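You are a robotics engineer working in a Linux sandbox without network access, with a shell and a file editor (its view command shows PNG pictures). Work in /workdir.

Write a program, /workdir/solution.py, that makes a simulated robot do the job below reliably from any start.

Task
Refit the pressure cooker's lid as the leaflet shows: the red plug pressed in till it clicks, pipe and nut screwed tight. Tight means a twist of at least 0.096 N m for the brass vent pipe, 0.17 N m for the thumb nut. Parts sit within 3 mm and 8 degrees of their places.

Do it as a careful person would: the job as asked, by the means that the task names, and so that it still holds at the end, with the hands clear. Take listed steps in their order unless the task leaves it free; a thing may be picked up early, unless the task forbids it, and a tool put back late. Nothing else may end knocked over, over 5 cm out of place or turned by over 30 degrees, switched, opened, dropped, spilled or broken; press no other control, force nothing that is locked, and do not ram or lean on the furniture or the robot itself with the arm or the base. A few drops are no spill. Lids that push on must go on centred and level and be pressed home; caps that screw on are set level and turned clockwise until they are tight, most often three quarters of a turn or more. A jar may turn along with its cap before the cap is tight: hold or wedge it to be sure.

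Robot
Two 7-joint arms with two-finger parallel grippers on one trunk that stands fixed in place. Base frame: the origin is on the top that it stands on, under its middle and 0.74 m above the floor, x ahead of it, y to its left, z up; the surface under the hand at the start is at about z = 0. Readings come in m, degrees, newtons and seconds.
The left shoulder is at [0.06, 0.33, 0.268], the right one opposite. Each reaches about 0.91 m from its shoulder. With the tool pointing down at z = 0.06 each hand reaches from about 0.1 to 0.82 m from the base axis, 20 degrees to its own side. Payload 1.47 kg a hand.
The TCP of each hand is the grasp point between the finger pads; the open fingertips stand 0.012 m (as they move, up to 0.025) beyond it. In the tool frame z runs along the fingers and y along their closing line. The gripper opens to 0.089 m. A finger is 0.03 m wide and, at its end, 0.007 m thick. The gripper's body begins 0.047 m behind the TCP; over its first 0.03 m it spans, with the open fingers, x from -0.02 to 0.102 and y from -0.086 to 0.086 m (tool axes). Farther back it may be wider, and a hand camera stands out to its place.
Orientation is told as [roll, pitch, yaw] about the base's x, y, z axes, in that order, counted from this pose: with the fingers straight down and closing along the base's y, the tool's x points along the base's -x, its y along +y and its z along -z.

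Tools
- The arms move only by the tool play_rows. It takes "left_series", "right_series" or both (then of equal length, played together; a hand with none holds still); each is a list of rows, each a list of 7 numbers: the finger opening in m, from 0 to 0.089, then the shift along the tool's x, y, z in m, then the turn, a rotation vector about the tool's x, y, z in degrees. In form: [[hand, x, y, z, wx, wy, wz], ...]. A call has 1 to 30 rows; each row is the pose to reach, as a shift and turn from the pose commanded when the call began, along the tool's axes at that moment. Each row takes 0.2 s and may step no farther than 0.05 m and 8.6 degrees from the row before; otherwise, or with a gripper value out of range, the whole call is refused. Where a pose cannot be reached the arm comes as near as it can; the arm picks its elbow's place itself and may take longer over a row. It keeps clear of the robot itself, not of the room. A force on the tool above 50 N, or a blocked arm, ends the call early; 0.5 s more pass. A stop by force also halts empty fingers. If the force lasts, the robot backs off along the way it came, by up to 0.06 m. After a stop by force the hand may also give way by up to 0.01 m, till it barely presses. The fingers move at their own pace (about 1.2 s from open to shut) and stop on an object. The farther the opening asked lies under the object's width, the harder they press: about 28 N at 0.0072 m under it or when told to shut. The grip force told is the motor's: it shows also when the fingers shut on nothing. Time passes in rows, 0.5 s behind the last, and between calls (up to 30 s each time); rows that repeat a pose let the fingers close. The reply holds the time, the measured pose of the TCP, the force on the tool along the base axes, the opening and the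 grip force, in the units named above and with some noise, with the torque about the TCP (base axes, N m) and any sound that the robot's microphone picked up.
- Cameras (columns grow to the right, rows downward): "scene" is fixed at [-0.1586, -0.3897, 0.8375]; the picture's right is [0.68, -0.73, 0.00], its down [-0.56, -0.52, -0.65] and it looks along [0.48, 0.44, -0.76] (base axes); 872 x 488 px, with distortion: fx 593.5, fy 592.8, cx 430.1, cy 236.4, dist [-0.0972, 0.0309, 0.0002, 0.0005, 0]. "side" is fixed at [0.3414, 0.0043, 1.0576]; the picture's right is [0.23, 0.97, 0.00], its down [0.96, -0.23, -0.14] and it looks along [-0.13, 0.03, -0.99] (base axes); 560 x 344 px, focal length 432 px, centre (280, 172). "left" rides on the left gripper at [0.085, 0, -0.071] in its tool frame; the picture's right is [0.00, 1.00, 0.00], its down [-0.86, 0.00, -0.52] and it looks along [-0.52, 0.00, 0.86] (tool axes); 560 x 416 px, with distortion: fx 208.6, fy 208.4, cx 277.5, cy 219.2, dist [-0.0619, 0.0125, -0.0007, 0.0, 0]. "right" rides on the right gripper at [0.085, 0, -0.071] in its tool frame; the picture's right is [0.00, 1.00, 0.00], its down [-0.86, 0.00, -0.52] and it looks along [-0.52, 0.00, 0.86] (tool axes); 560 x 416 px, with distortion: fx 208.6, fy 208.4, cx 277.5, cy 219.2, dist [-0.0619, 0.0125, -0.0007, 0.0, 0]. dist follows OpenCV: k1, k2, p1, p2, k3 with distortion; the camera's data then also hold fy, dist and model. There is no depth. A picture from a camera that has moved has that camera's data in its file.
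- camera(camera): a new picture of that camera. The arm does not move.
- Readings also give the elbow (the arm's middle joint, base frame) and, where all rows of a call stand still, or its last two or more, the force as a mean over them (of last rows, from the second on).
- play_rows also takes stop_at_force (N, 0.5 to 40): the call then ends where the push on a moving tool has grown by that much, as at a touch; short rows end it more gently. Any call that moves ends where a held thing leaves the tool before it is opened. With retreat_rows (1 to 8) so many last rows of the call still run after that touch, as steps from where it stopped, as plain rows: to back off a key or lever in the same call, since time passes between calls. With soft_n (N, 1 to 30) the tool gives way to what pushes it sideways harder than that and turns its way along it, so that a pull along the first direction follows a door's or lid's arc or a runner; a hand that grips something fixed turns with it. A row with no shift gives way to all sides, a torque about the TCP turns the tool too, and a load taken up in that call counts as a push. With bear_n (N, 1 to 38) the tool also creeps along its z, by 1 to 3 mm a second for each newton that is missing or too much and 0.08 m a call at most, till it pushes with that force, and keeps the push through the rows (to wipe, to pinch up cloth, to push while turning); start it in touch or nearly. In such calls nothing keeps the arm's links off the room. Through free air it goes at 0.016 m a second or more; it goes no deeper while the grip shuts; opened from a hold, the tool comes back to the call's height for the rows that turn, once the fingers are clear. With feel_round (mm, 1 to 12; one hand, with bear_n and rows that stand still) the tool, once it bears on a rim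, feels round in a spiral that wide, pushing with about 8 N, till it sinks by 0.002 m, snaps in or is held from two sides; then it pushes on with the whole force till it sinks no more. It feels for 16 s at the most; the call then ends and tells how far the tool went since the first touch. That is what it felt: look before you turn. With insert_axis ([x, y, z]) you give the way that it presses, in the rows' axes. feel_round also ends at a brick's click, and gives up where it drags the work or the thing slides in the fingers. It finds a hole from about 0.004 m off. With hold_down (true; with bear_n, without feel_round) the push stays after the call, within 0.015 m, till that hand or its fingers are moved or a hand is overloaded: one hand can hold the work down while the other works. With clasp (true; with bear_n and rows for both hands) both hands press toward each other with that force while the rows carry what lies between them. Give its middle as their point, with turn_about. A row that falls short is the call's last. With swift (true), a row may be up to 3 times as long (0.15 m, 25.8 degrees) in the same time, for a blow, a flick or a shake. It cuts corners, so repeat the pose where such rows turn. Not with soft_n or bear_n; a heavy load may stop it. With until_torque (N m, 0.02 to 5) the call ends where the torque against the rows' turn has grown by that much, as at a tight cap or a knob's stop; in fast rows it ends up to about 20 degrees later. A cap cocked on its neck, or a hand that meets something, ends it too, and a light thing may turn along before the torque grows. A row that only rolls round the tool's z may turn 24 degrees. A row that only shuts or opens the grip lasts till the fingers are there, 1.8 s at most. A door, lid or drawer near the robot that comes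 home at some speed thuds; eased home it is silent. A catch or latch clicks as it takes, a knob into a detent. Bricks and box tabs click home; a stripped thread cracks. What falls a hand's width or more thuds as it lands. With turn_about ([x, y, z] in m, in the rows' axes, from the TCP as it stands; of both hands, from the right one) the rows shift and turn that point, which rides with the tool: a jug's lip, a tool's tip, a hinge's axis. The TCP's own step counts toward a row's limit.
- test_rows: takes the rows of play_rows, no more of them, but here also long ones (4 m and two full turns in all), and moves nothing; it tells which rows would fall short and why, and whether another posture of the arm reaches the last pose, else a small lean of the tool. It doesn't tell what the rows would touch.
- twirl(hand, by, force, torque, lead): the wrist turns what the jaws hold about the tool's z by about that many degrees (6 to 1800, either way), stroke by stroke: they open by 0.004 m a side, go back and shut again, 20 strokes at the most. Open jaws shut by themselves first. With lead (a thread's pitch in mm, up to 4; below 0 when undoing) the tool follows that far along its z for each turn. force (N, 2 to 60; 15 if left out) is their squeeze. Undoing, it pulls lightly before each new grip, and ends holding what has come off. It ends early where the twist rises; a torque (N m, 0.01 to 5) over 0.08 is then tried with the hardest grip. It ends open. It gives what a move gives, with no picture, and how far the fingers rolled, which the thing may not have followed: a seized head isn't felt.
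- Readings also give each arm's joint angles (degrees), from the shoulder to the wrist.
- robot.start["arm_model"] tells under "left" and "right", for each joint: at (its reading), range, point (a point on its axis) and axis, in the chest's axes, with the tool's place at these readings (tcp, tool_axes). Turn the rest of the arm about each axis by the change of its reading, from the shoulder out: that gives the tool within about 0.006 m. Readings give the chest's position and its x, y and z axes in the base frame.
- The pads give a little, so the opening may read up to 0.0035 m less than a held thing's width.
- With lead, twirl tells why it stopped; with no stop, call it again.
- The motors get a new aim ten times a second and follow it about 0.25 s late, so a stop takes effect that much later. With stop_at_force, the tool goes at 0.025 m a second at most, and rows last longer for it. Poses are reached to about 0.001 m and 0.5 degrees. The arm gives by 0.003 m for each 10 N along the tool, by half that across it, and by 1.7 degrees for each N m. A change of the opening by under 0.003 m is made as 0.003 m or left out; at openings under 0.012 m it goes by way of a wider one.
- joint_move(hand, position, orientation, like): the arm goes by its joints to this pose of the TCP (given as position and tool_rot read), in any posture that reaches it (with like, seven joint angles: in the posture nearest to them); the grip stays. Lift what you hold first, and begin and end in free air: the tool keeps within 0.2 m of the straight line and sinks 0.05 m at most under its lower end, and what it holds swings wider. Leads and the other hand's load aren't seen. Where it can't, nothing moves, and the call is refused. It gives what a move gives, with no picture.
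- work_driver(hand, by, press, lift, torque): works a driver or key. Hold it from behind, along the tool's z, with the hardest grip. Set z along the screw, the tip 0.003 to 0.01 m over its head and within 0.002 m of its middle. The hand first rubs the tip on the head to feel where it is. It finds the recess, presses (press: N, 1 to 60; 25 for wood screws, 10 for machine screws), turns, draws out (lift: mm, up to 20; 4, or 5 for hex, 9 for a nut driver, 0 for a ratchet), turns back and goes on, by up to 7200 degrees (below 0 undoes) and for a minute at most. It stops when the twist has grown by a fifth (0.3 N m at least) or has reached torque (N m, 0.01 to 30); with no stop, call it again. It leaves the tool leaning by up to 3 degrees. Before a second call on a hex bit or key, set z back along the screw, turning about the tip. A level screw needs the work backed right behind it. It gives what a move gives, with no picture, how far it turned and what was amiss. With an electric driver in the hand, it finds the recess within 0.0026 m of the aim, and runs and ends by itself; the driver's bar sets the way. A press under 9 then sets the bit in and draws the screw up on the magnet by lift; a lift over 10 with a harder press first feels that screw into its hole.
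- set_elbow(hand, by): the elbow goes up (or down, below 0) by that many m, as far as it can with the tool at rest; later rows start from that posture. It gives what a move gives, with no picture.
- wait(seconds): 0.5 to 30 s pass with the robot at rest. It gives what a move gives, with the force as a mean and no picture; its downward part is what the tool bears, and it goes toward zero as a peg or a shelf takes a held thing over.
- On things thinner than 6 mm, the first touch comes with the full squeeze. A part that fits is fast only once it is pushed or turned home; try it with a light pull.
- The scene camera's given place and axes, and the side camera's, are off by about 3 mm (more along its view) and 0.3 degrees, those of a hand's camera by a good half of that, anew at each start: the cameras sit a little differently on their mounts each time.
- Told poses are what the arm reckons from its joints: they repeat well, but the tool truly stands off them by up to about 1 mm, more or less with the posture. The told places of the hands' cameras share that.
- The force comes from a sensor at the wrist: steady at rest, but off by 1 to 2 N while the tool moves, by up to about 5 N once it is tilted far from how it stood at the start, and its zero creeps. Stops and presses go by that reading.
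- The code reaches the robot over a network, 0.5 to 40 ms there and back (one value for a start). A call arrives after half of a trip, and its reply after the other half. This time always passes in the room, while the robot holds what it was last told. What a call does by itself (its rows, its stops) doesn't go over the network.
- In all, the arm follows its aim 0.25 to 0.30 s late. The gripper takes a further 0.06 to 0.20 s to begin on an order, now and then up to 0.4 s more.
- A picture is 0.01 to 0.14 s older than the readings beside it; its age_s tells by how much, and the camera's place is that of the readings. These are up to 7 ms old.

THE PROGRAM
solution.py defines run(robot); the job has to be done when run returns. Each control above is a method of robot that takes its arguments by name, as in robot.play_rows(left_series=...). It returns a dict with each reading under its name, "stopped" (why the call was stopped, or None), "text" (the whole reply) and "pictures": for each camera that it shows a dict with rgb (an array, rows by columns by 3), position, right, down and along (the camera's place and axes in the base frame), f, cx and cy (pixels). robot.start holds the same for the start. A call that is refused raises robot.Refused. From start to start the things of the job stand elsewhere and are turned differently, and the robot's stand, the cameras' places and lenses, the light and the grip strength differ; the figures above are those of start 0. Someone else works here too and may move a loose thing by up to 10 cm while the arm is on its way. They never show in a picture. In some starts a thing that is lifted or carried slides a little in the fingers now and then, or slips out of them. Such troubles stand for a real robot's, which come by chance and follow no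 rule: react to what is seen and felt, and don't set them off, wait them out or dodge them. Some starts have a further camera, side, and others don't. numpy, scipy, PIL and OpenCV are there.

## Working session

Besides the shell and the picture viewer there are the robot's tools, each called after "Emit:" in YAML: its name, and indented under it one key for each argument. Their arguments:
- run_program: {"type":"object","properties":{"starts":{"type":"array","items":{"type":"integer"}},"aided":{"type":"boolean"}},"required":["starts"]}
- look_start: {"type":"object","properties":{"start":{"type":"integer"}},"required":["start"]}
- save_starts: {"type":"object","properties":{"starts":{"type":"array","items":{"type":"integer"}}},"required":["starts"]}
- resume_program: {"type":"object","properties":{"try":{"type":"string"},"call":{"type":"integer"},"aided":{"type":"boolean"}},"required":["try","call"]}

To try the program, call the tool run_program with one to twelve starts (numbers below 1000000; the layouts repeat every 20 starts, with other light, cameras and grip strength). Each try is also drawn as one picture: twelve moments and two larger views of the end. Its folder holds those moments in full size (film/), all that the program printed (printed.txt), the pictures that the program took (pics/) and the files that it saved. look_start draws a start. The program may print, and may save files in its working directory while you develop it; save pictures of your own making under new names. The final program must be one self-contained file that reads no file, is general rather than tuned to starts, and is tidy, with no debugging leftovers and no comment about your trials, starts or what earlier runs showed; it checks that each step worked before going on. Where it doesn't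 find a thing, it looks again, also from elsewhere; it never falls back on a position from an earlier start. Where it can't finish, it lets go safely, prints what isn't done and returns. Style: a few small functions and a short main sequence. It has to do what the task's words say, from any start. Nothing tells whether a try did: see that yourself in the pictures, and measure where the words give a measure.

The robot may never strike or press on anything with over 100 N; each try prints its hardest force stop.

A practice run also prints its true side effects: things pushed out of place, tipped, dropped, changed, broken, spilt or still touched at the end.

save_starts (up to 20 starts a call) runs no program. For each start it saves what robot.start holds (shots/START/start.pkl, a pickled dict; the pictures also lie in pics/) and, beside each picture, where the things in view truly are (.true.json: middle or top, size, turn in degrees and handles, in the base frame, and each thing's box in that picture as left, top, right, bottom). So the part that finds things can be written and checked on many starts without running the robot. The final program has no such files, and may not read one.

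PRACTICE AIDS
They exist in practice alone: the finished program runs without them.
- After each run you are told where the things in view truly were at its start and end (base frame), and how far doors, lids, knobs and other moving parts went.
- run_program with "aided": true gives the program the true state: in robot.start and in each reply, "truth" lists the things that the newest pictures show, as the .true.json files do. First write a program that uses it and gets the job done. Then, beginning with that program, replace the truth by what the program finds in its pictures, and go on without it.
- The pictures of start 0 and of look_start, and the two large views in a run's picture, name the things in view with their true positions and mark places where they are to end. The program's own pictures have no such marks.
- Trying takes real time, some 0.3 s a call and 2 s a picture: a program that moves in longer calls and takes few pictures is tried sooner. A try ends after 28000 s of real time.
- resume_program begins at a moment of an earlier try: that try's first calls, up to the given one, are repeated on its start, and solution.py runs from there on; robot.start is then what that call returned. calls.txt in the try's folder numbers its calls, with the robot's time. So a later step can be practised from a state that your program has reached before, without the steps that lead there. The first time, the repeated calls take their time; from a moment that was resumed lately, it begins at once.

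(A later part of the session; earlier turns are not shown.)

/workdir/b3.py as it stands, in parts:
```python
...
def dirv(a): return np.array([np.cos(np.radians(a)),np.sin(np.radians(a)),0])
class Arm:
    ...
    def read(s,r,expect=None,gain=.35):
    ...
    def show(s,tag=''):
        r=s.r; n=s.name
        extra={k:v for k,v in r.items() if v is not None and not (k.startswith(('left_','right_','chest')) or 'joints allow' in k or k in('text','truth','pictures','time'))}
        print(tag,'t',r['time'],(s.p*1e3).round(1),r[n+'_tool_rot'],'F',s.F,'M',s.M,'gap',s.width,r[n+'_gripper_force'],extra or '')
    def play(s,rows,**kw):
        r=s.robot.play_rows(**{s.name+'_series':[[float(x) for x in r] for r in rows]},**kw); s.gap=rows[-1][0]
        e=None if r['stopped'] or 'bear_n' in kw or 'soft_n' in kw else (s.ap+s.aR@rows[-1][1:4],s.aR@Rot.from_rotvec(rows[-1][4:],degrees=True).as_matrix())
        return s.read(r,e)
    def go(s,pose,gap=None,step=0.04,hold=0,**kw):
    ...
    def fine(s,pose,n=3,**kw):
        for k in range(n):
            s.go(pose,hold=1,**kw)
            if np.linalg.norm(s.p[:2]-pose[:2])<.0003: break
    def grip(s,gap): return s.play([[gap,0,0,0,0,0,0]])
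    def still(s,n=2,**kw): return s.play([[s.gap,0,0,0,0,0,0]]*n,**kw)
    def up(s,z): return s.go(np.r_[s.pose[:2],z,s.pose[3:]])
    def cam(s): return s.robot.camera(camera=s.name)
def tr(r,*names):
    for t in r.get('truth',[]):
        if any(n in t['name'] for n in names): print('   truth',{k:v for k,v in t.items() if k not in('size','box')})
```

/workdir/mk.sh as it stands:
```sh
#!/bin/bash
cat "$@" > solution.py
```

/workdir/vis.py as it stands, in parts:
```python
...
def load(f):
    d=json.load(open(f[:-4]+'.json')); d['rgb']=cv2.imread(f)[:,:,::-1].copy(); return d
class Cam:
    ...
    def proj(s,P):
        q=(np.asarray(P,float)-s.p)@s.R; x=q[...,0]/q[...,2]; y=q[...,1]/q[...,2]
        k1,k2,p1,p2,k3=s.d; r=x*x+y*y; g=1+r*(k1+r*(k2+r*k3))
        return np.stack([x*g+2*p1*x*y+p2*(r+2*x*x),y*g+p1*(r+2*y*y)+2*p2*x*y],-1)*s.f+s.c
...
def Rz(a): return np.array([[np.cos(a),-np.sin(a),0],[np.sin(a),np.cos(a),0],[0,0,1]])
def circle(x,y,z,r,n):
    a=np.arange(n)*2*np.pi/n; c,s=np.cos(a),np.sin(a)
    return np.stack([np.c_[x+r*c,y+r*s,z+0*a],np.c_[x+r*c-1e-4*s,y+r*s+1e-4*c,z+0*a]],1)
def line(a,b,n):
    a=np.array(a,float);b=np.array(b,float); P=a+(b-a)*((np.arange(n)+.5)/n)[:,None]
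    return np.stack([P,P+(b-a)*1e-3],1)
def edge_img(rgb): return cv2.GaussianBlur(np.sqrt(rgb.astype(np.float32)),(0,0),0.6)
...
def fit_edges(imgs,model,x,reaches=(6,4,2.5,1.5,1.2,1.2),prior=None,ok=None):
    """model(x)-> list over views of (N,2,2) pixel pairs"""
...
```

View /workdir/v/a.png

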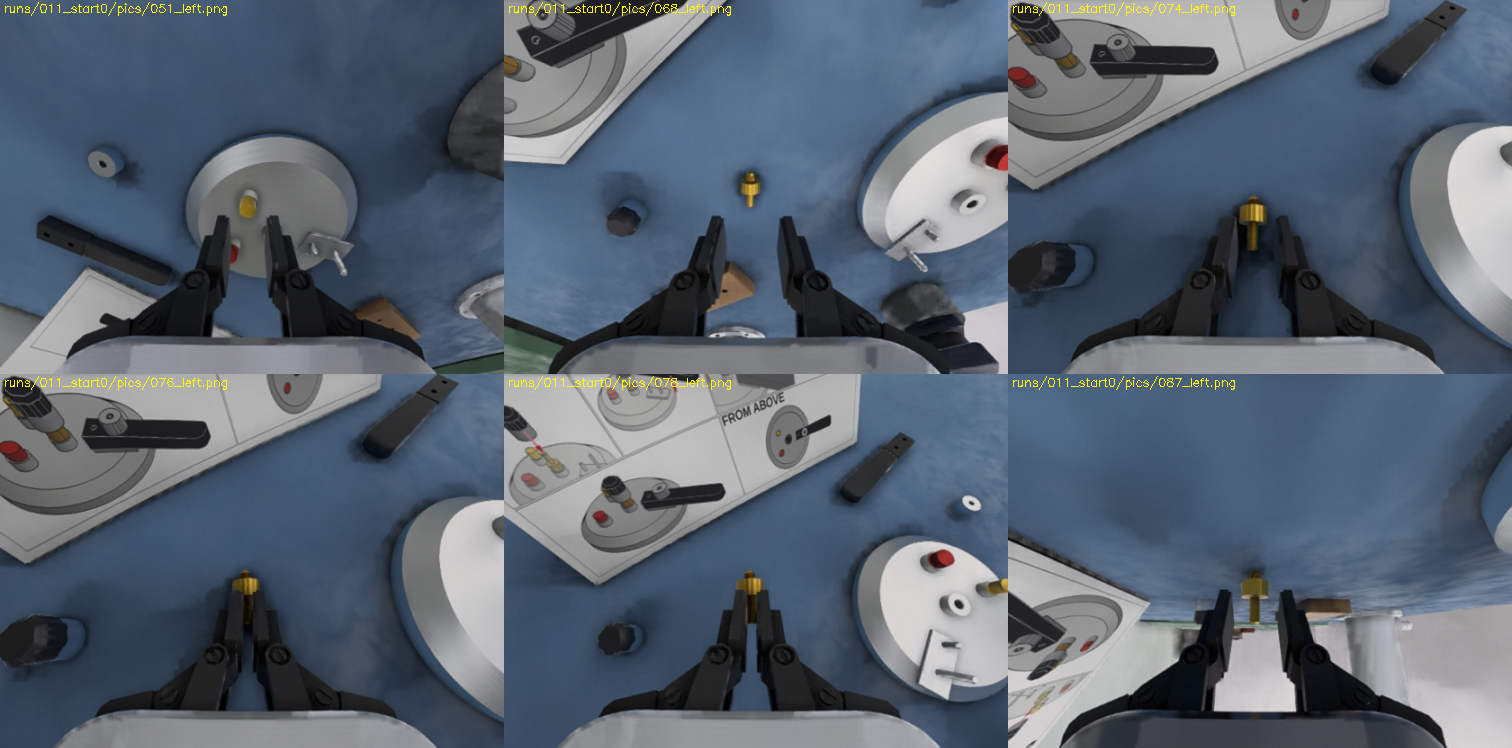

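```bash
cd /workdir
python3 - <<'EOF'
import pickle; c=pickle.load(open('/workdir/cal.pkl','rb'))
open('/workdir/lidfit.py','w').write('''
CORR={'left':np.array(%s),'right':np.array(%s)}
def lid_edges():
    x0,x1,hw,pz=.0345,.088,.0135,.03
    return np.concatenate([circle(0,0,.012,.09,90),circle(0,0,.0265,.074,90),circle(0,0,.036,.011,24),
      line((x0,-hw,pz),(x1,-hw,pz),20),line((x0,hw,pz),(x1,hw,pz),20),line((x0,-hw,pz),(x0,hw,pz),10),line((x1,-hw,pz),(x1,hw,pz),10)])
def fit_lid(A,x0):
    p=A.cam()['pictures'][A.name]; c=Cam(p,CORR[A.name]); E0=lid_edges()
    x,_,_=fit_edges([edge_img(p['rgb'])],lambda x:[c.proj(E0@Rz(x[2]).T+[x[0],x[1],0])],x0,(8,5,3,2,1.5,1.2))
    print('lid',x[:2]*1e3,np.degrees(x[2])); return x
'''%(c[0,'left'][3:].round(6).tolist(),c[0,'right'][3:].round(6).tolist()))
EOF
sed -i "s/if v is not None and not (k.startswith(('left_','right_','chest'))/if v is not None and not (k.startswith(('left_','right_','chest','stopped in'))/" b3.py
cat > e9.py <<'EOF'
def run(robot):
    L=Arm(robot,'left',100)
    k=np.array([.340,.1002]); yaw=60
    L.go([*k,.1,yaw,0],gap=.035); L.fine(np.array([*k,.0365,yaw,0])); L.show('at')
    L.grip(.0186-.005); L.show('grip'); L.up(.12); tr(L.cam(),'pipe')
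    L.go([.2225,-.0675,.14,yaw,0]); x=fit_lid(L,[.2225,-.0675,np.radians(116)])
    L.fine(np.array([*x[:2],.0365+.036+.003,yaw,0])); L.show('hover'); tr(L.cam(),'pipe')
    L.still(3,bear_n=5); L.show('bear'); tr(L.cam(),'pipe','lid')
    for i in range(8):
        L.play([[L.gap,0,0,0,0,0,-10*(j+1)] for j in range(3)]+[[L.gap,0,0,0,0,0,-30]]*2,bear_n=5) if i==0 else None
    L.show('back'); tr(L.cam(),'pipe')
    for i in range(5):
        L.play([[L.gap,0,0,0,0,0,10*(j+1)] for j in range(3)]+[[L.gap,0,0,0,0,0,30]]*2,bear_n=5); L.show('turn'); tr(L.cam(),'pipe')
    for i in range(3):
        r=L.read(robot.twirl(hand='left',by=360,force=15,torque=.13,lead=1)); L.show('twirl'); tr(L.cam(),'pipe','lid')
    print(r['text'][-900:])
EOF
./mk.sh b3.py vis.py lidfit.py e9.py
```

```text
(no output)
```

Emit:
resume_program:
  try: "011_start0"
  call: 75
  aided: true

```text
start 0: the program ran to its end; ended at 207 s after 33 calls; force stops 0; side effects: none; picture: runs/012_start0/film.png
truly, at the start (base frame, m): small cooker lid middle [0.222, -0.067, 0.03], turned 116.0 degrees; yellow pressure pin middle [0.385, 0.144, 0.011], turned 44.0 degrees; valve weight middle [0.385, 0.229, 0.016], turned -109.0 degrees; black lid handle middle [0.407, -0.168, 0.008], turned 101.0 degrees; red safety plug middle [0.236, 0.083, 0.01], turned 117.0 degrees; brass vent pipe middle [0.272, 0.383, 0.01], turned -157.0 degrees; thumb nut middle [0.287, -0.224, 0.007], turned 157.0 degrees; leaflet middle [0.558, 0.029, 0.133], turned -90.0 degrees; valve board middle [0.23, 0.27, 0.009], turned -90.0 degrees
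truly, at the end (base frame, m): small cooker lid middle [0.227, -0.068, 0.03], turned 43.0 degrees; yellow pressure pin middle [0.18, -0.071, 0.038], turned -33.0 degrees; valve weight middle [0.385, 0.229, 0.016], turned -109.0 degrees; black lid handle middle [0.407, -0.168, 0.008], turned 101.0 degrees; red safety plug middle [0.221, -0.115, 0.038], turned 47.0 degrees; brass vent pipe middle [0.227, -0.068, 0.048], turned 153.0 degrees; thumb nut middle [0.287, -0.224, 0.007], turned 157.0 degrees; leaflet middle [0.558, 0.029, 0.133], turned -90.0 degrees; valve board middle [0.23, 0.27, 0.009], turned -90.0 degrees
name': 'brass vent pipe', 'centre': [0.223, -0.068, 0.051], 'yaw': 153.0, 'tilt': 0, 'foot_top_z': [0.033, 0.07]}
twirl t 153.7 [223.9 -67.7  67.3] [-0.5, -0.3, -59.7] F [-0.7 -0.1 -0.1] M [ 0.01 -0.11  0.  ] gap 0.0289 0.1 {'fingers rolled': 360.0, 'strokes': 3}
   truth {'name': 'small cooker lid', 'centre': [0.223, -0.068, 0.03], 'yaw': 81.0, 'tilt': 0, 'foot_top_z': [0.0, 0.06]}
   truth {'name': 'black lid handle', 'centre': [0.407, -0.168, 0.008], 'yaw': 101.0, 'tilt': 0, 'foot_top_z': [0.0, 0.016]}
   truth {'name': 'brass vent pipe', 'centre': [0.223, -0.068, 0.05], 'yaw': 153.0, 'tilt': 0, 'foot_top_z': [0.032, 0.069]}
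twirl t 180.8 [225.  -68.   66.9] [-0.7, -0.4, -59.8] F [-0.4  0.2  0.1] M [-0.03 -0.05  0.  ] gap 0.0289 0.0 {'fingers rolled': 360.0, 'strokes': 3}
   truth {'name': 'small cooker lid', 'centre': [0.225, -0.068, 0.03], 'yaw': 58.0, 'tilt': 0, 'foot_top_z': [0.0, 0.06]}
   truth {'name': 'black lid handle', 'centre': [0.407, -0.168, 0.008], 'yaw': 101.0, 'tilt': 0, 'foot_top_z': [0.0, 0.016]}
   truth {'name': 'brass vent pipe', 'centre': [0.225, -0.068, 0.049], 'yaw': 153.0, 'tilt': 0, 'foot_top_z': [0.03, 0.067]}
twirl t 207.0 [227.9 -68.2  66.2] [-0.8, -0.2, -60.1] F [-0.5  0.2 -0.4] M [-0.02 -0.08  0.  ] gap 0.0289 0.0 {'fingers rolled': 360.0, 'strokes': 3}
   truth {'name': 'small cooker lid', 'centre': [0.227, -0.068, 0.03], 'yaw': 43.0, 'tilt': 0, 'foot_top_z': [0.0, 0.06]}
   truth {'name': 'black lid handle', 'centre': [0.407, -0.168, 0.008], 'yaw': 101.0, 'tilt': 0, 'foot_top_z': [0.0, 0.016]}
   truth {'name': 'brass vent pipe', 'centre': [0.227, -0.068, 0.048], 'yaw': 153.0, 'tilt': 0, 'foot_top_z': [0.029, 0.066]}
time: 207.0
left_position: [0.2279, -0.0682, 0.0662]
left_tool_rot: [-0.8, -0.2, -60.1]
left_wrist_force: [-0.5, 0.2, -0.4]
left_mean force: [-0.49, 0.1, -0.74]
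left_moment: [-0.02, -0.08, 0.0]
left_finger_gap: 0.0289
left_gripper_force: 0.0
left_joint angles: [167.4, -56.2, -95.0, 131.1, -65.5, 64.4, -128.6]
left_elbow: [0.312, 0.3322, 0.427]
right_position: [0.301, -0.42, 0.28]
right_tool_rot: [0.0, -0.2, -30.1]
right_wrist_force: [0.1, 0.1, 0.1]
right_mean force: [-0.01, 0.06, -0.01]
right_moment: [-0.02, 0.02, 0.0]
right_finger_gap: 0.0889
right_gripper_force: 0.0
right_joint angles: [43.5, -65.4, -38.5, 142.3, -34.8, 95.9, -128.9]
right_elbow: [-0.0979, -0.525, 0.4271]
chest position: [0.0, -0.0001, 0.2679]
chest axes: [[1.0, 0.0, 0.0], [0.0, 1.0, 0.0], [0.0, 0.0, 1.0]]
fingers rolled: 360.0
strokes: 3
```

```bash
cd /workdir && grep -v 'lid handle' runs/012_start0/printed.txt | head -26 | cut -c1-200; tail -36 runs/012_start0/calls.txt | tr '\n' ';'
```

```text
at t 108.5 [340.4 100.2  36.6] [0.0, 0.0, 60.0] F [-0.6  0.1  0. ] M [-0.01 -0.09  0.  ] gap 0.0347 0.1 
grip t 110.4 [340.4 100.2  36.5] [0.0, 0.0, 60.0] F [-0.6  0.  -0.1] M [ 0.   -0.1   0.01] gap 0.0191 16.3 
   truth {'name': 'brass vent pipe', 'centre': [0.341, 0.1, 0.103], 'yaw': -69.0, 'tilt': 3, 'foot_top_z': [0.084, 0.122]}
lid [222.7254 -67.7679] 116.52184040328142
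hover t 116.6 [222.7 -67.6  75.8] [0.2, 0.0, 60.0] F [-0.6  0.  -0.6] M [ 0.   -0.09  0.01] gap 0.0191 16.1 
   truth {'name': 'brass vent pipe', 'centre': [0.223, -0.067, 0.057], 'yaw': -69.0, 'tilt': 3, 'foot_top_z': [0.038, 0.077]}
bear t 117.8 [223.1 -67.8  69.3] [0.2, 0.0, 60.0] F [-0.4  1.   1.1] M [-0.01 -0.04 -0.01] gap 0.0187 16.3 
   truth {'name': 'small cooker lid', 'centre': [0.223, -0.067, 0.03], 'yaw': 116.0, 'tilt': 0, 'foot_top_z': [0.0, 0.06]}
   truth {'name': 'brass vent pipe', 'centre': [0.223, -0.067, 0.052], 'yaw': -63.0, 'tilt': 0, 'foot_top_z': [0.033, 0.07]}
back t 119.3 [222.6 -67.9  68.7] [-0.1, 0.4, 89.7] F [-0.4 -0.7  3.7] M [ 0.01 -0.08 -0.09] gap 0.0187 16.3 
   truth {'name': 'brass vent pipe', 'centre': [0.223, -0.068, 0.052], 'yaw': -59.0, 'tilt': 0, 'foot_top_z': [0.033, 0.07]}
turn t 120.9 [222.5 -67.9  68.5] [0.0, 0.2, 60.2] F [-1.1 -0.5  4.1] M [ 0.02 -0.01 -0.01] gap 0.0187 15.5 
   truth {'name': 'brass vent pipe', 'centre': [0.223, -0.068, 0.052], 'yaw': -88.0, 'tilt': 0, 'foot_top_z': [0.033, 0.07]}
turn t 122.5 [222.3 -67.8  68.4] [-0.2, 0.1, 30.1] F [-1.3 -0.3  4.4] M [ 0.02 -0.05  0.  ] gap 0.0187 16.2 
   truth {'name': 'brass vent pipe', 'centre': [0.223, -0.068, 0.051], 'yaw': -118.0, 'tilt': 0, 'foot_top_z': [0.033, 0.07]}
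turn t 124.1 [222.2 -67.5  68.3] [-0.2, 0.0, 0.3] F [-1.6 -0.1  4.3] M [ 0.05 -0.09  0.01] gap 0.0187 16.7 
   truth {'name': 'brass vent pipe', 'centre': [0.223, -0.068, 0.051], 'yaw': -148.0, 'tilt': 0, 'foot_top_z': [0.033, 0.07]}
turn t 125.7 [222.3 -67.4  68. ] [0.0, -0.2, -29.8] F [0.  1.6 4.9] M [ 0.05 -0.07  0.01] gap 0.0187 16.1 
   truth {'name': 'brass vent pipe', 'centre': [0.223, -0.068, 0.051], 'yaw': -177.0, 'tilt': 0, 'foot_top_z': [0.033, 0.07]}
turn t 127.2 [222.5 -67.2  67.9] [-0.1, -0.2, -59.6] F [-0.5  2.   5.2] M [ 0.05 -0.08  0.02] gap 0.0187 16.2 
   truth {'name': 'brass vent pipe', 'centre': [0.223, -0.068, 0.051], 'yaw': 153.0, 'tilt': 0, 'foot_top_z': [0.033, 0.07]}
twirl t 153.7 [223.9 -67.7  67.3] [-0.5, -0.3, -59.7] F [-0.7 -0.1 -0.1] M [ 0.01 -0.11  0.  ] gap 0.0289 0.1 {'fingers rolled': 360.0, 'strokes': 3}
   truth {'name': 'small cooker lid', 'centre': [0.223, -0.068, 0.03], 'yaw': 81.0, 'tilt': 0, 'foot_top_z': [0.0, 0.06]}
   truth {'name': 'brass vent pipe', 'centre': [0.223, -0.068, 0.05], 'yaw': 153.0, 'tilt': 0, 'foot_top_z': [0.032, 0.069]}
twirl t 180.8 [225.  -68.   66.9] [-0.7, -0.4, -59.8] F [-0.4  0.2  0.1] M [-0.03 -0.05  0.  ] gap 0.0289 0.0 {'fingers rolled': 360.0, 'strokes': 3}
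   truth {'name': 'small cooker lid', 'centre': [0.225, -0.068, 0.03], 'yaw': 58.0, 'tilt': 0, 'foot_top_z': [0.0, 0.06]}
73 102.0 s play_rows;74 103.7 s play_rows;75 103.7 s camera;76 105.5 s play_rows;77 106.6 s play_rows;78 107.6 s play_rows;79 108.5 s play_rows;80 110.4 s play_rows;81 111.7 s play_rows;82 111.7 s camera;83 113.5 s play_rows;84 113.5 s camera;85 114.7 s play_rows;86 115.6 s play_rows;87 116.6 s play_rows;88 116.6 s camera;89 117.8 s play_rows;90 117.8 s camera;91 119.3 s play_rows;92 119.4 s camera;93 120.9 s play_rows;94 121.0 s camera;95 122.5 s play_rows;96 122.5 s camera;97 124.1 s play_rows;98 124.1 s camera;99 125.7 s play_rows;100 125.7 s camera;101 127.2 s play_rows;102 127.3 s camera;103 153.7 s twirl;104 153.8 s camera;105 180.8 s twirl;106 180.8 s camera;107 207.0 s twirl;108 207.0 s camera;
```

```bash
cd /workdir
cat > e10.py <<'EOF'
def run(robot):
    L=Arm(robot,'left',-60)
    c=L.p[:2].copy()
    for i in range(10):
        z=L.p[2]
        L.grip(.028); L.go([*c,z,200,0]); L.grip(.0186-.008)
        L.still(3,bear_n=10); L.show('bear'); m0=L.M[2]
        r=L.play([[L.gap,0,0,0,0,0,12*(j+1)] for j in range(20)],bear_n=10,until_torque=.13); L.pose[3]=200-(200-L.pose[3])%360; L.show('turn'); tr(L.cam(),'pipe','cooker')
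        if r['stopped']:
            for k in range(6):
                L.play([[L.gap,0,0,0,0,0,2]]*3,bear_n=10); L.show('more');tr(L.cam(),'pipe','cooker')
            break
EOF
./mk.sh b3.py vis.py lidfit.py e10.py
```

```text
(no output)
```

Emit:
resume_program:
  try: "012_start0"
  call: 101
  aided: true

```text
start 0: the program ran to its end; ended at 200 s after 40 calls; force stops 0; side effects: cooker lid is still touched; cooker pipe is still touched; picture: runs/013_start0/film.png
truly, at the start (base frame, m): small cooker lid middle [0.222, -0.067, 0.03], turned 116.0 degrees; yellow pressure pin middle [0.385, 0.144, 0.011], turned 44.0 degrees; valve weight middle [0.385, 0.229, 0.016], turned -109.0 degrees; black lid handle middle [0.407, -0.168, 0.008], turned 101.0 degrees; red safety plug middle [0.236, 0.083, 0.01], turned 117.0 degrees; brass vent pipe middle [0.272, 0.383, 0.01], turned -157.0 degrees; thumb nut middle [0.287, -0.224, 0.007], turned 157.0 degrees; leaflet middle [0.558, 0.029, 0.133], turned -90.0 degrees; valve board middle [0.23, 0.27, 0.009], turned -90.0 degrees
truly, at the end (base frame, m): small cooker lid middle [0.222, -0.068, 0.03], turned 117.0 degrees; yellow pressure pin middle [0.212, -0.114, 0.038], turned 41.0 degrees; valve weight middle [0.385, 0.229, 0.016], turned -109.0 degrees; black lid handle middle [0.407, -0.168, 0.008], turned 101.0 degrees; red safety plug middle [0.266, -0.087, 0.038], turned 121.0 degrees; brass vent pipe middle [0.222, -0.068, 0.048], turned -51.0 degrees; thumb nut middle [0.287, -0.224, 0.007], turned 157.0 degrees; valve board middle [0.23, 0.27, 0.009], turned -90.0 degrees; leaflet middle [0.558, 0.029, 0.133], turned -90.0 degrees
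opped in row 18 (left hand): the torque grew by the amount asked; the commanded pose is now the measured one'}
   truth {'name': 'small cooker lid', 'centre': [0.222, -0.068, 0.03], 'yaw': 117.0, 'tilt': 0, 'foot_top_z': [0.0, 0.06]}
   truth {'name': 'brass vent pipe', 'centre': [0.222, -0.068, 0.048], 'yaw': -39.0, 'tilt': 0, 'foot_top_z': [0.029, 0.066]}
more t 194.3 [221.7 -68.1  61.3] [0.0, 0.0, 4.6] F [-0.3  5.4 12. ] M [ 0.09 -0.03  0.03] gap 0.0187 19.3 
   truth {'name': 'small cooker lid', 'centre': [0.222, -0.068, 0.03], 'yaw': 117.0, 'tilt': 0, 'foot_top_z': [0.0, 0.06]}
   truth {'name': 'brass vent pipe', 'centre': [0.222, -0.068, 0.048], 'yaw': -41.0, 'tilt': 0, 'foot_top_z': [0.029, 0.066]}
more t 195.4 [221.7 -68.1  61.3] [0.0, -0.1, 2.7] F [-0.3  4.3  9.8] M [ 0.06 -0.02  0.03] gap 0.0187 19.2 
   truth {'name': 'small cooker lid', 'centre': [0.222, -0.068, 0.03], 'yaw': 117.0, 'tilt': 0, 'foot_top_z': [0.0, 0.06]}
   truth {'name': 'brass vent pipe', 'centre': [0.222, -0.068, 0.048], 'yaw': -43.0, 'tilt': 0, 'foot_top_z': [0.029, 0.066]}
more t 196.6 [221.6 -68.1  61.3] [0.0, -0.1, 1.0] F [-0.6  5.4 12. ] M [ 0.07 -0.06  0.04] gap 0.0187 19.1 
   truth {'name': 'small cooker lid', 'centre': [0.222, -0.068, 0.03], 'yaw': 117.0, 'tilt': 0, 'foot_top_z': [0.0, 0.06]}
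   truth {'name': 'brass vent pipe', 'centre': [0.222, -0.068, 0.048], 'yaw': -45.0, 'tilt': 0, 'foot_top_z': [0.029, 0.066]}
more t 197.8 [221.6 -68.   61.3] [0.0, -0.1, -1.3] F [-0.2  4.3  9.7] M [ 0.1  -0.05  0.04] gap 0.0187 20.2 
   truth {'name': 'small cooker lid', 'centre': [0.222, -0.068, 0.03], 'yaw': 117.0, 'tilt': 0, 'foot_top_z': [0.0, 0.06]}
   truth {'name': 'brass vent pipe', 'centre': [0.222, -0.068, 0.048], 'yaw': -47.0, 'tilt': 0, 'foot_top_z': [0.029, 0.066]}
more t 199.0 [221.6 -68.   61.3] [0.0, -0.1, -3.2] F [-0.1  4.4  9.6] M [ 0.08 -0.07  0.05] gap 0.0187 19.9 
   truth {'name': 'small cooker lid', 'centre': [0.222, -0.068, 0.03], 'yaw': 117.0, 'tilt': 0, 'foot_top_z': [0.0, 0.06]}
   truth {'name': 'brass vent pipe', 'centre': [0.222, -0.068, 0.048], 'yaw': -49.0, 'tilt': 0, 'foot_top_z': [0.029, 0.066]}
more t 200.2 [221.6 -68.3  61.3] [0.0, 0.0, -5.3] F [0.  4.1 9.2] M [ 0.11 -0.06  0.04] gap 0.0187 19.0 
   truth {'name': 'small cooker lid', 'centre': [0.222, -0.068, 0.03], 'yaw': 117.0, 'tilt': 0, 'foot_top_z': [0.0, 0.06]}
   truth {'name': 'brass vent pipe', 'centre': [0.222, -0.068, 0.048], 'yaw': -51.0, 'tilt': 0, 'foot_top_z': [0.029, 0.066]}
```

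```bash
cd /workdir && cut -c1-260 runs/013_start0/printed.txt
```

```text
bear t 139.2 [222.8 -68.5  66.6] [0.1, 0.2, -160.1] F [-1.2  1.5  9.2] M [ 0.08 -0.03  0.01] gap 0.0187 19.4 
turn t 143.7 [222.9 -68.2  65.5] [0.0, -0.3, -40.2] F [-0.7  1.1  7.8] M [ 0.03 -0.1   0.02] gap 0.0187 19.4 
   truth {'name': 'small cooker lid', 'centre': [0.223, -0.068, 0.03], 'yaw': 117.0, 'tilt': 0, 'foot_top_z': [0.0, 0.06]}
   truth {'name': 'brass vent pipe', 'centre': [0.223, -0.068, 0.05], 'yaw': -87.0, 'tilt': 0, 'foot_top_z': [0.032, 0.069]}
bear t 155.3 [222.2 -67.7  65.3] [0.0, 0.0, -159.9] F [-1.5  3.9  9.1] M [ 0.09 -0.08 -0.01] gap 0.0187 19.2 
turn t 160.0 [222.9 -68.6  63.9] [-0.1, -0.3, -39.9] F [0.9 1.8 8.6] M [ 0.11 -0.11  0.02] gap 0.0187 19.6 
   truth {'name': 'small cooker lid', 'centre': [0.223, -0.068, 0.03], 'yaw': 117.0, 'tilt': 0, 'foot_top_z': [0.0, 0.06]}
   truth {'name': 'brass vent pipe', 'centre': [0.223, -0.068, 0.049], 'yaw': 34.0, 'tilt': 0, 'foot_top_z': [0.031, 0.068]}
bear t 171.7 [222.3 -68.5  63.4] [0.1, 0.0, -160.0] F [-1.4  1.7  9. ] M [ 0.06 -0.07  0.01] gap 0.0187 19.4 
turn t 176.3 [222.3 -68.5  62.1] [0.0, -0.1, -40.0] F [-0.6  0.6  8.4] M [-0.08 -0.04  0.  ] gap 0.0187 19.6 
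   truth {'name': 'small cooker lid', 'centre': [0.222, -0.068, 0.03], 'yaw': 117.0, 'tilt': 0, 'foot_top_z': [0.0, 0.06]}
   truth {'name': 'brass vent pipe', 'centre': [0.222, -0.068, 0.049], 'yaw': 154.0, 'tilt': 0, 'foot_top_z': [0.03, 0.067]}
bear t 187.9 [222.9 -67.8  61.7] [0.0, 0.1, -160.1] F [-1.2  4.8 10.9] M [ 0.09 -0.05 -0.01] gap 0.0187 19.5 
turn t 193.1 [221.7 -67.9  61.3] [-0.1, 0.0, 6.6] F [-0.4  0.5  0.5] M [-0.02 -0.11  0.  ] gap 0.0187 20.0 {'stopped': 'stopped in row 18 (left hand): the torque grew by the amount asked; the commanded pose is now the measured one'}
   truth {'name': 'small cooker lid', 'centre': [0.222, -0.068, 0.03], 'yaw': 117.0, 'tilt': 0, 'foot_top_z': [0.0, 0.06]}
   truth {'name': 'brass vent pipe', 'centre': [0.222, -0.068, 0.048], 'yaw': -39.0, 'tilt': 0, 'foot_top_z': [0.029, 0.066]}
more t 194.3 [221.7 -68.1  61.3] [0.0, 0.0, 4.6] F [-0.3  5.4 12. ] M [ 0.09 -0.03  0.03] gap 0.0187 19.3 
   truth {'name': 'small cooker lid', 'centre': [0.222, -0.068, 0.03], 'yaw': 117.0, 'tilt': 0, 'foot_top_z': [0.0, 0.06]}
   truth {'name': 'brass vent pipe', 'centre': [0.222, -0.068, 0.048], 'yaw': -41.0, 'tilt': 0, 'foot_top_z': [0.029, 0.066]}
more t 195.4 [221.7 -68.1  61.3] [0.0, -0.1, 2.7] F [-0.3  4.3  9.8] M [ 0.06 -0.02  0.03] gap 0.0187 19.2 
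   truth {'name': 'small cooker lid', 'centre': [0.222, -0.068, 0.03], 'yaw': 117.0, 'tilt': 0, 'foot_top_z': [0.0, 0.06]}
   truth {'name': 'brass vent pipe', 'centre': [0.222, -0.068, 0.048], 'yaw': -43.0, 'tilt': 0, 'foot_top_z': [0.029, 0.066]}
more t 196.6 [221.6 -68.1  61.3] [0.0, -0.1, 1.0] F [-0.6  5.4 12. ] M [ 0.07 -0.06  0.04] gap 0.0187 19.1 
   truth {'name': 'small cooker lid', 'centre': [0.222, -0.068, 0.03], 'yaw': 117.0, 'tilt': 0, 'foot_top_z': [0.0, 0.06]}
   truth {'name': 'brass vent pipe', 'centre': [0.222, -0.068, 0.048], 'yaw': -45.0, 'tilt': 0, 'foot_top_z': [0.029, 0.066]}
more t 197.8 [221.6 -68.   61.3] [0.0, -0.1, -1.3] F [-0.2  4.3  9.7] M [ 0.1  -0.05  0.04] gap 0.0187 20.2 
   truth {'name': 'small cooker lid', 'centre': [0.222, -0.068, 0.03], 'yaw': 117.0, 'tilt': 0, 'foot_top_z': [0.0, 0.06]}
   truth {'name': 'brass vent pipe', 'centre': [0.222, -0.068, 0.048], 'yaw': -47.0, 'tilt': 0, 'foot_top_z': [0.029, 0.066]}
more t 199.0 [221.6 -68.   61.3] [0.0, -0.1, -3.2] F [-0.1  4.4  9.6] M [ 0.08 -0.07  0.05] gap 0.0187 19.9 
   truth {'name': 'small cooker lid', 'centre': [0.222, -0.068, 0.03], 'yaw': 117.0, 'tilt': 0, 'foot_top_z': [0.0, 0.06]}
   truth {'name': 'brass vent pipe', 'centre': [0.222, -0.068, 0.048], 'yaw': -49.0, 'tilt': 0, 'foot_top_z': [0.029, 0.066]}
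more t 200.2 [221.6 -68.3  61.3] [0.0, 0.0, -5.3] F [0.  4.1 9.2] M [ 0.11 -0.06  0.04] gap 0.0187 19.0 
   truth {'name': 'small cooker lid', 'centre': [0.222, -0.068, 0.03], 'yaw': 117.0, 'tilt': 0, 'foot_top_z': [0.0, 0.06]}
   truth {'name': 'brass vent pipe', 'centre': [0.222, -0.068, 0.048], 'yaw': -51.0, 'tilt': 0, 'foot_top_z': [0.029, 0.066]}
```

```bash
cd /workdir && cat > e10.py <<'EOF'
def run(robot):
    L=Arm(robot,'left',-60)
    c=L.p[:2].copy()
    for i in range(10):
        L.grip(.028); L.go([*c,.0665,200,0]); L.grip(0)
        L.still(3,bear_n=8); L.show('bear'); m0=L.M[2]
        r=L.play([[L.gap,0,0,0,0,0,12*(j+1)] for j in range(20)],bear_n=8,until_torque=.13); L.pose[3]=200-(200-L.pose[3])%360; L.show('turn'); tr(L.cam(),'pipe','cooker')
        if r['stopped']:
            L.grip(.028); L.go([*c,.0665,200,0]); L.grip(0); L.still(3,bear_n=8)
            for k in range(16):
                L.play([[L.gap,0,0,0,0,0,5]]*3,bear_n=10); L.show('more');tr(L.cam(),'pipe','cooker')
            break
EOF
./mk.sh b3.py vis.py lidfit.py e10.py
```

```text
(no output)
```

Emit:
resume_program:
  try: "012_start0"
  call: 101
  aided: true

```text
start 0: the program ran to its end; ended at 248 s after 78 calls; force stops 0; side effects: cooker lid is still touched; cooker pipe is still touched; picture: runs/014_start0/film.png
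truly, at the start (base frame, m): small cooker lid middle [0.222, -0.067, 0.03], turned 116.0 degrees; yellow pressure pin middle [0.385, 0.144, 0.011], turned 44.0 degrees; valve weight middle [0.385, 0.229, 0.016], turned -109.0 degrees; black lid handle middle [0.407, -0.168, 0.008], turned 101.0 degrees; red safety plug middle [0.236, 0.083, 0.01], turned 117.0 degrees; brass vent pipe middle [0.272, 0.383, 0.01], turned -157.0 degrees; thumb nut middle [0.287, -0.224, 0.007], turned 157.0 degrees; leaflet middle [0.558, 0.029, 0.133], turned -90.0 degrees; valve board middle [0.23, 0.27, 0.009], turned -90.0 degrees
truly, at the end (base frame, m): small cooker lid middle [0.223, -0.069, 0.03], turned 117.0 degrees; yellow pressure pin middle [0.213, -0.116, 0.038], turned 41.0 degrees; valve weight middle [0.385, 0.229, 0.016], turned -109.0 degrees; black lid handle middle [0.407, -0.168, 0.008], turned 101.0 degrees; red safety plug middle [0.266, -0.088, 0.038], turned 121.0 degrees; brass vent pipe middle [0.223, -0.069, 0.047], turned -63.0 degrees; thumb nut middle [0.287, -0.224, 0.007], turned 157.0 degrees; leaflet middle [0.558, 0.029, 0.133], turned -90.0 degrees; valve board middle [0.23, 0.27, 0.009], turned -90.0 degrees
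065]}
more t 240.6 [223.7 -70.   63.3] [0.2, 0.6, 150.3] F [ 0.5 -0.4  9.2] M [-0.02 -0.05  0.11] gap 0.0187 27.9 
   truth {'name': 'small cooker lid', 'centre': [0.223, -0.07, 0.03], 'yaw': 117.0, 'tilt': 0, 'foot_top_z': [0.0, 0.06]}
   truth {'name': 'brass vent pipe', 'centre': [0.223, -0.07, 0.047], 'yaw': -62.0, 'tilt': 0, 'foot_top_z': [0.028, 0.065]}
more t 241.7 [223.9 -70.1  63. ] [0.4, 0.3, 145.4] F [-1.1 -1.3  8.6] M [-0.02 -0.06  0.21] gap 0.0187 27.8 
   truth {'name': 'small cooker lid', 'centre': [0.223, -0.07, 0.03], 'yaw': 117.0, 'tilt': 0, 'foot_top_z': [0.0, 0.06]}
   truth {'name': 'brass vent pipe', 'centre': [0.223, -0.07, 0.047], 'yaw': -62.0, 'tilt': 0, 'foot_top_z': [0.028, 0.065]}
more t 242.9 [223.7 -70.1  62.5] [0.3, 0.1, 140.2] F [-1.5  1.1 12.4] M [ 0.01 -0.04  0.12] gap 0.0187 27.9 
   truth {'name': 'small cooker lid', 'centre': [0.223, -0.07, 0.03], 'yaw': 117.0, 'tilt': 0, 'foot_top_z': [0.0, 0.06]}
   truth {'name': 'brass vent pipe', 'centre': [0.223, -0.07, 0.047], 'yaw': -63.0, 'tilt': 0, 'foot_top_z': [0.028, 0.065]}
more t 244.1 [223.7 -70.2  62.1] [0.2, 0.3, 135.1] F [-1.4 -0.6  9.3] M [-0.03  0.    0.08] gap 0.0187 27.9 
   truth {'name': 'small cooker lid', 'centre': [0.223, -0.07, 0.03], 'yaw': 117.0, 'tilt': 0, 'foot_top_z': [0.0, 0.06]}
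   truth {'name': 'brass vent pipe', 'centre': [0.223, -0.07, 0.047], 'yaw': -63.0, 'tilt': 0, 'foot_top_z': [0.028, 0.065]}
more t 245.3 [223.7 -70.2  61.9] [0.2, 0.5, 130.2] F [-1.6 -0.7  9.9] M [-0.03 -0.06  0.11] gap 0.0187 27.7 
   truth {'name': 'small cooker lid', 'centre': [0.223, -0.07, 0.03], 'yaw': 117.0, 'tilt': 0, 'foot_top_z': [0.0, 0.06]}
   truth {'name': 'brass vent pipe', 'centre': [0.223, -0.07, 0.047], 'yaw': -63.0, 'tilt': 0, 'foot_top_z': [0.028, 0.065]}
more t 246.5 [223.6 -70.3  61.6] [0.0, 0.2, 125.5] F [-1.5 -0.2  9.3] M [-0.01 -0.04  0.16] gap 0.0187 27.9 
   truth {'name': 'small cooker lid', 'centre': [0.223, -0.07, 0.03], 'yaw': 117.0, 'tilt': 0, 'foot_top_z': [0.0, 0.06]}
   truth {'name': 'brass vent pipe', 'centre': [0.223, -0.07, 0.047], 'yaw': -63.0, 'tilt': 0, 'foot_top_z': [0.028, 0.065]}
more t 247.6 [223.5 -70.2  61.3] [0.1, 0.3, 120.6] F [-1.8 -0.8  9. ] M [ 0.07 -0.11  0.2 ] gap 0.0187 27.7 
   truth {'name': 'small cooker lid', 'centre': [0.223, -0.069, 0.03], 'yaw': 117.0, 'tilt': 0, 'foot_top_z': [0.0, 0.06]}
   truth {'name': 'brass vent pipe', 'centre': [0.223, -0.069, 0.047], 'yaw': -63.0, 'tilt': 0, 'foot_top_z': [0.028, 0.065]}
```

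```bash
cd /workdir && cat > pp.py <<'EOF'
import sys,re,glob
f=sorted(glob.glob(f'runs/{sys.argv[1]}*/printed.txt'))[0]
o=''
for l in open(f):
    l=l.rstrip()
    m=re.match(r"\s+truth \{'name': '(.*?)', 'centre': (\[.*?\]), 'yaw': (.*?), 'tilt': (.*?), 'foot_top_z': (\[.*?\])",l)
    if m: o+=' | %s %s y%s t%s f%s'%(m[1].split()[-1],m[2].replace('0.','.').replace(' ',''),m[3][:-2],m[4],m[5].split(',')[0][1:])
    else: o+='\n'+re.sub(r'; the commanded pose[^\']*','',l)[:230]
print(o)
EOF
python3 pp.py 014
```

```text
bear t 139.2 [223.1 -68.4  64.9] [-0.1, -0.1, -160.4] F [-0.9  0.2  6.6] M [ 0.09 -0.04  0.  ] gap 0.0187 28.6
turn t 143.7 [222.9 -68.3  64. ] [-0.1, -0.1, -40.4] F [-2.   2.9  8.4] M [ 0.15 -0.11  0.01] gap 0.0187 28.3 | lid [.223,-.068,.03] y117 t0 f0.0 | pipe [.223,-.068,.05] y-87 t0 f0.032
bear t 155.3 [223.5 -67.4  66.9] [-0.2, 0.0, -159.9] F [-1.5  4.2  9.1] M [ 0.06 -0.07  0.  ] gap 0.0187 28.3
turn t 159.8 [222.7 -67.8  66. ] [-0.1, 0.0, -40.0] F [-1.9  2.5  6.7] M [ 0.11 -0.04  0.02] gap 0.0187 27.8 | lid [.223,-.068,.03] y117 t0 f0.0 | pipe [.223,-.068,.049] y33 t0 f0.031
bear t 171.4 [222.8 -67.2  64.8] [-0.1, 0.0, -160.2] F [-0.6  2.1  6.3] M [ 0.05 -0.06 -0.01] gap 0.0187 27.9
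turn t 176.0 [222.9 -67.4  63.9] [0.1, 0.1, -40.1] F [0.4 3.4 7.4] M [ 0.02 -0.05  0.01] gap 0.0187 27.6 | lid [.223,-.067,.03] y117 t0 f0.0 | pipe [.223,-.067,.049] y153 t0 f0.03
bear t 187.6 [222.8 -67.6  64.8] [0.0, 0.1, -160.0] F [-0.2  2.7  7.6] M [ 0.02 -0.04 -0.01] gap 0.0187 27.9
turn t 192.1 [223.1 -67.6  64. ] [-0.2, -0.2, -39.7] F [0.9 1.1 6.4] M [ 0.06 -0.06  0.02] gap 0.0187 28.3 | lid [.223,-.068,.03] y117 t0 f0.0 | pipe [.223,-.068,.048] y-87 t0 f0.029
bear t 203.9 [222.7 -67.1  64. ] [-0.2, -0.1, -160.3] F [-1.3  4.1  8.8] M [ 0.07 -0.06  0.  ] gap 0.0187 27.9
turn t 208.4 [222.5 -67.2  63.2] [0.2, 0.0, -39.9] F [0.5 2.2 8.5] M [-0.02 -0.12  0.01] gap 0.0187 27.6 | lid [.223,-.067,.03] y117 t0 f0.0 | pipe [.223,-.067,.047] y34 t0 f0.028
bear t 220.1 [222.6 -67.5  63.6] [-0.1, -0.1, -160.2] F [0.2 2.5 7.4] M [ 0.02 -0.05 -0.01] gap 0.0187 28.1
turn t 222.4 [221.8 -67.4  63.2] [-0.2, 0.1, 111.2] F [-1.5 -0.1  0.1] M [ 0.   -0.09 -0.04] gap 0.0187 27.4 {'stopped': 'stopped in row 9 (left hand): the torque grew by the amount asked'} | lid [.222,-.067,.03] y121 t0 f0.0 | pipe [.222,-.067,.047] y-56 t0 f0.028
more t 229.9 [223.4 -68.9  66.2] [0.1, 0.1, -164.4] F [-2.   2.2  9.1] M [ 0.07 -0.03  0.27] gap 0.0187 28.3 | lid [.222,-.069,.03] y120 t0 f0.0 | pipe [.222,-.069,.047] y-60 t0 f0.028
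more t 231.1 [224.4 -69.5  65.8] [0.3, 0.0, -169.6] F [-0.6  0.4  7.7] M [-0.05 -0.07  0.19] gap 0.0187 28.2 | lid [.223,-.07,.03] y117 t0 f0.0 | pipe [.223,-.07,.047] y-62 t0 f0.028
more t 232.3 [224.6 -69.6  65.5] [0.3, -0.2, -174.7] F [-1.3  1.2  9.7] M [-0.03 -0.07  0.16] gap 0.0187 27.5 | lid [.223,-.07,.03] y117 t0 f0.0 | pipe [.223,-.07,.047] y-62 t0 f0.028
more t 233.5 [224.6 -69.6  65. ] [0.2, 0.1, -179.8] F [ 0.2 -0.3  9.8] M [ 0.   -0.03  0.1 ] gap 0.0187 28.0 | lid [.223,-.07,.03] y117 t0 f0.0 | pipe [.223,-.07,.047] y-62 t0 f0.028
more t 234.7 [224.6 -69.6  64.7] [0.4, 0.0, 175.6] F [ 0.1 -0.7  8.9] M [-0.05 -0.1   0.18] gap 0.0187 28.7 | lid [.223,-.07,.03] y117 t0 f0.0 | pipe [.223,-.07,.047] y-62 t0 f0.028
more t 235.8 [224.4 -70.1  64.6] [0.3, 0.2, 170.5] F [ 0.3 -0.6  9.3] M [-0.05 -0.11  0.18] gap 0.0187 28.4 | lid [.223,-.07,.03] y117 t0 f0.0 | pipe [.223,-.07,.047] y-62 t0 f0.028
more t 237.0 [224.3 -70.2  64.3] [0.3, 0.0, 165.5] F [ 0.2  0.8 12.3] M [ 0.   -0.07  0.18] gap 0.0187 27.4 | lid [.223,-.07,.03] y117 t0 f0.0 | pipe [.223,-.07,.047] y-62 t0 f0.028
more t 238.2 [224.2 -70.2  63.7] [0.3, 0.1, 160.3] F [ 0.  -1.6  8.7] M [-0.02 -0.08  0.14] gap 0.0187 27.5 | lid [.223,-.07,.03] y117 t0 f0.0 | pipe [.223,-.07,.047] y-62 t0 f0.028
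more t 239.4 [224.  -70.3  63.3] [0.3, 0.2, 155.4] F [ 0.3 -1.2  9.4] M [ 0.   -0.13  0.08] gap 0.0187 28.2 | lid [.223,-.07,.03] y117 t0 f0.0 | pipe [.223,-.07,.047] y-62 t0 f0.028
more t 240.6 [223.7 -70.   63.3] [0.2, 0.6, 150.3] F [ 0.5 -0.4  9.2] M [-0.02 -0.05  0.11] gap 0.0187 27.9 | lid [.223,-.07,.03] y117 t0 f0.0 | pipe [.223,-.07,.047] y-62 t0 f0.028
more t 241.7 [223.9 -70.1  63. ] [0.4, 0.3, 145.4] F [-1.1 -1.3  8.6] M [-0.02 -0.06  0.21] gap 0.0187 27.8 | lid [.223,-.07,.03] y117 t0 f0.0 | pipe [.223,-.07,.047] y-62 t0 f0.028
more t 242.9 [223.7 -70.1  62.5] [0.3, 0.1, 140.2] F [-1.5  1.1 12.4] M [ 0.01 -0.04  0.12] gap 0.0187 27.9 | lid [.223,-.07,.03] y117 t0 f0.0 | pipe [.223,-.07,.047] y-63 t0 f0.028
more t 244.1 [223.7 -70.2  62.1] [0.2, 0.3, 135.1] F [-1.4 -0.6  9.3] M [-0.03  0.    0.08] gap 0.0187 27.9 | lid [.223,-.07,.03] y117 t0 f0.0 | pipe [.223,-.07,.047] y-63 t0 f0.028
more t 245.3 [223.7 -70.2  61.9] [0.2, 0.5, 130.2] F [-1.6 -0.7  9.9] M [-0.03 -0.06  0.11] gap 0.0187 27.7 | lid [.223,-.07,.03] y117 t0 f0.0 | pipe [.223,-.07,.047] y-63 t0 f0.028
more t 246.5 [223.6 -70.3  61.6] [0.0, 0.2, 125.5] F [-1.5 -0.2  9.3] M [-0.01 -0.04  0.16] gap 0.0187 27.9 | lid [.223,-.07,.03] y117 t0 f0.0 | pipe [.223,-.07,.047] y-63 t0 f0.028
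more t 247.6 [223.5 -70.2  61.3] [0.1, 0.3, 120.6] F [-1.8 -0.8  9. ] M [ 0.07 -0.11  0.2 ] gap 0.0187 27.7 | lid [.223,-.069,.03] y117 t0 f0.0 | pipe [.223,-.069,.047] y-63 t0 f0.028
```

```bash
cd /workdir
cat > e11.py <<'EOF'
def run(robot):
    L=Arm(robot,'left',120); Rr=Arm(robot,'right',-30)
    L.grip(.03); L.up(.14); x=fit_lid(L,[.2235,-.0695,np.radians(117)])
    w=np.array([.3844,.2286])
    L.go([*w,.14,90,0],gap=.05); L.fine(np.array([*w,.040,90,0])); L.grip(.023); L.show('grip'); L.up(.16); tr(L.cam(),'weight')
    L.go([*x[:2],.16,90,0]); x=fit_lid(L,x); L.fine(np.array([*x[:2],.040+.068,90,0])); L.show('hover'); tr(L.cam(),'weight')
    L.go([*x[:2],.040+.044,90,0],stop_at_force=3,step=.004); L.show('down'); tr(L.cam(),'weight')
    L.grip(.04); L.up(.16); tr(L.cam(),'weight'); L.go([.3,.3,.25,90,0])
    Rr.go([.3,-.2,.16,-60,0]); Rr.go([.2235,-.0675,.16,-60,0]); x=fit_lid(Rr,x+[0,.002,0])
    h=np.array([.406,-.167]); hy=101
    Rr.go([*h,.14,hy-180,0],gap=.05); p=Rr.cam()['pictures']['right']; c=Cam(p,CORR['right'])
    E=np.concatenate([circle(-.0705,0,.016,.0037,20),circle(-.0435,0,.016,.0037,20),line((-.08,-.014,.016),(-.03,-.014,.016),10),line((-.08,.014,.016),(-.03,.014,.016),10),line((-.0815,-.013,.016),(-.0815,.013,.016),10)])
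    y,_,_=fit_edges([edge_img(p['rgb'])],lambda x:[c.proj(E@Rz(x[2]).T+[x[0],x[1],0])],[*h,np.radians(hy)],(4,3,2,1.5,1.2)); print(y[:2],np.degrees(y[2]))
    hy=np.degrees(y[2]); g=y[:2]-.050*dirv(hy)[:2]
    Rr.go([*g,.1,hy-180,0]); Rr.fine(np.array([*g,.028,hy-180,0])); Rr.grip(.018); Rr.show('grip'); Rr.up(.16); tr(Rr.cam(),'handle')
    ly=np.degrees(x[2]); t=x[:2]+.0635*dirv(ly)[:2]
    Rr.go([*t,.16,ly-180,0]); Rr.fine(np.array([*t,.028+.063,ly-180,0])); Rr.show('hover'); tr(Rr.cam(),'handle')
    Rr.go([*t,.028+.027,ly-180,0],stop_at_force=3,step=.004); Rr.show('down'); tr(Rr.cam(),'handle')
    Rr.grip(.04); tr(Rr.cam(),'handle'); Rr.up(.14); tr(Rr.cam(),'handle','cooker')
EOF
./mk.sh b3.py vis.py lidfit.py e11.py
```

```text
(no output)
```

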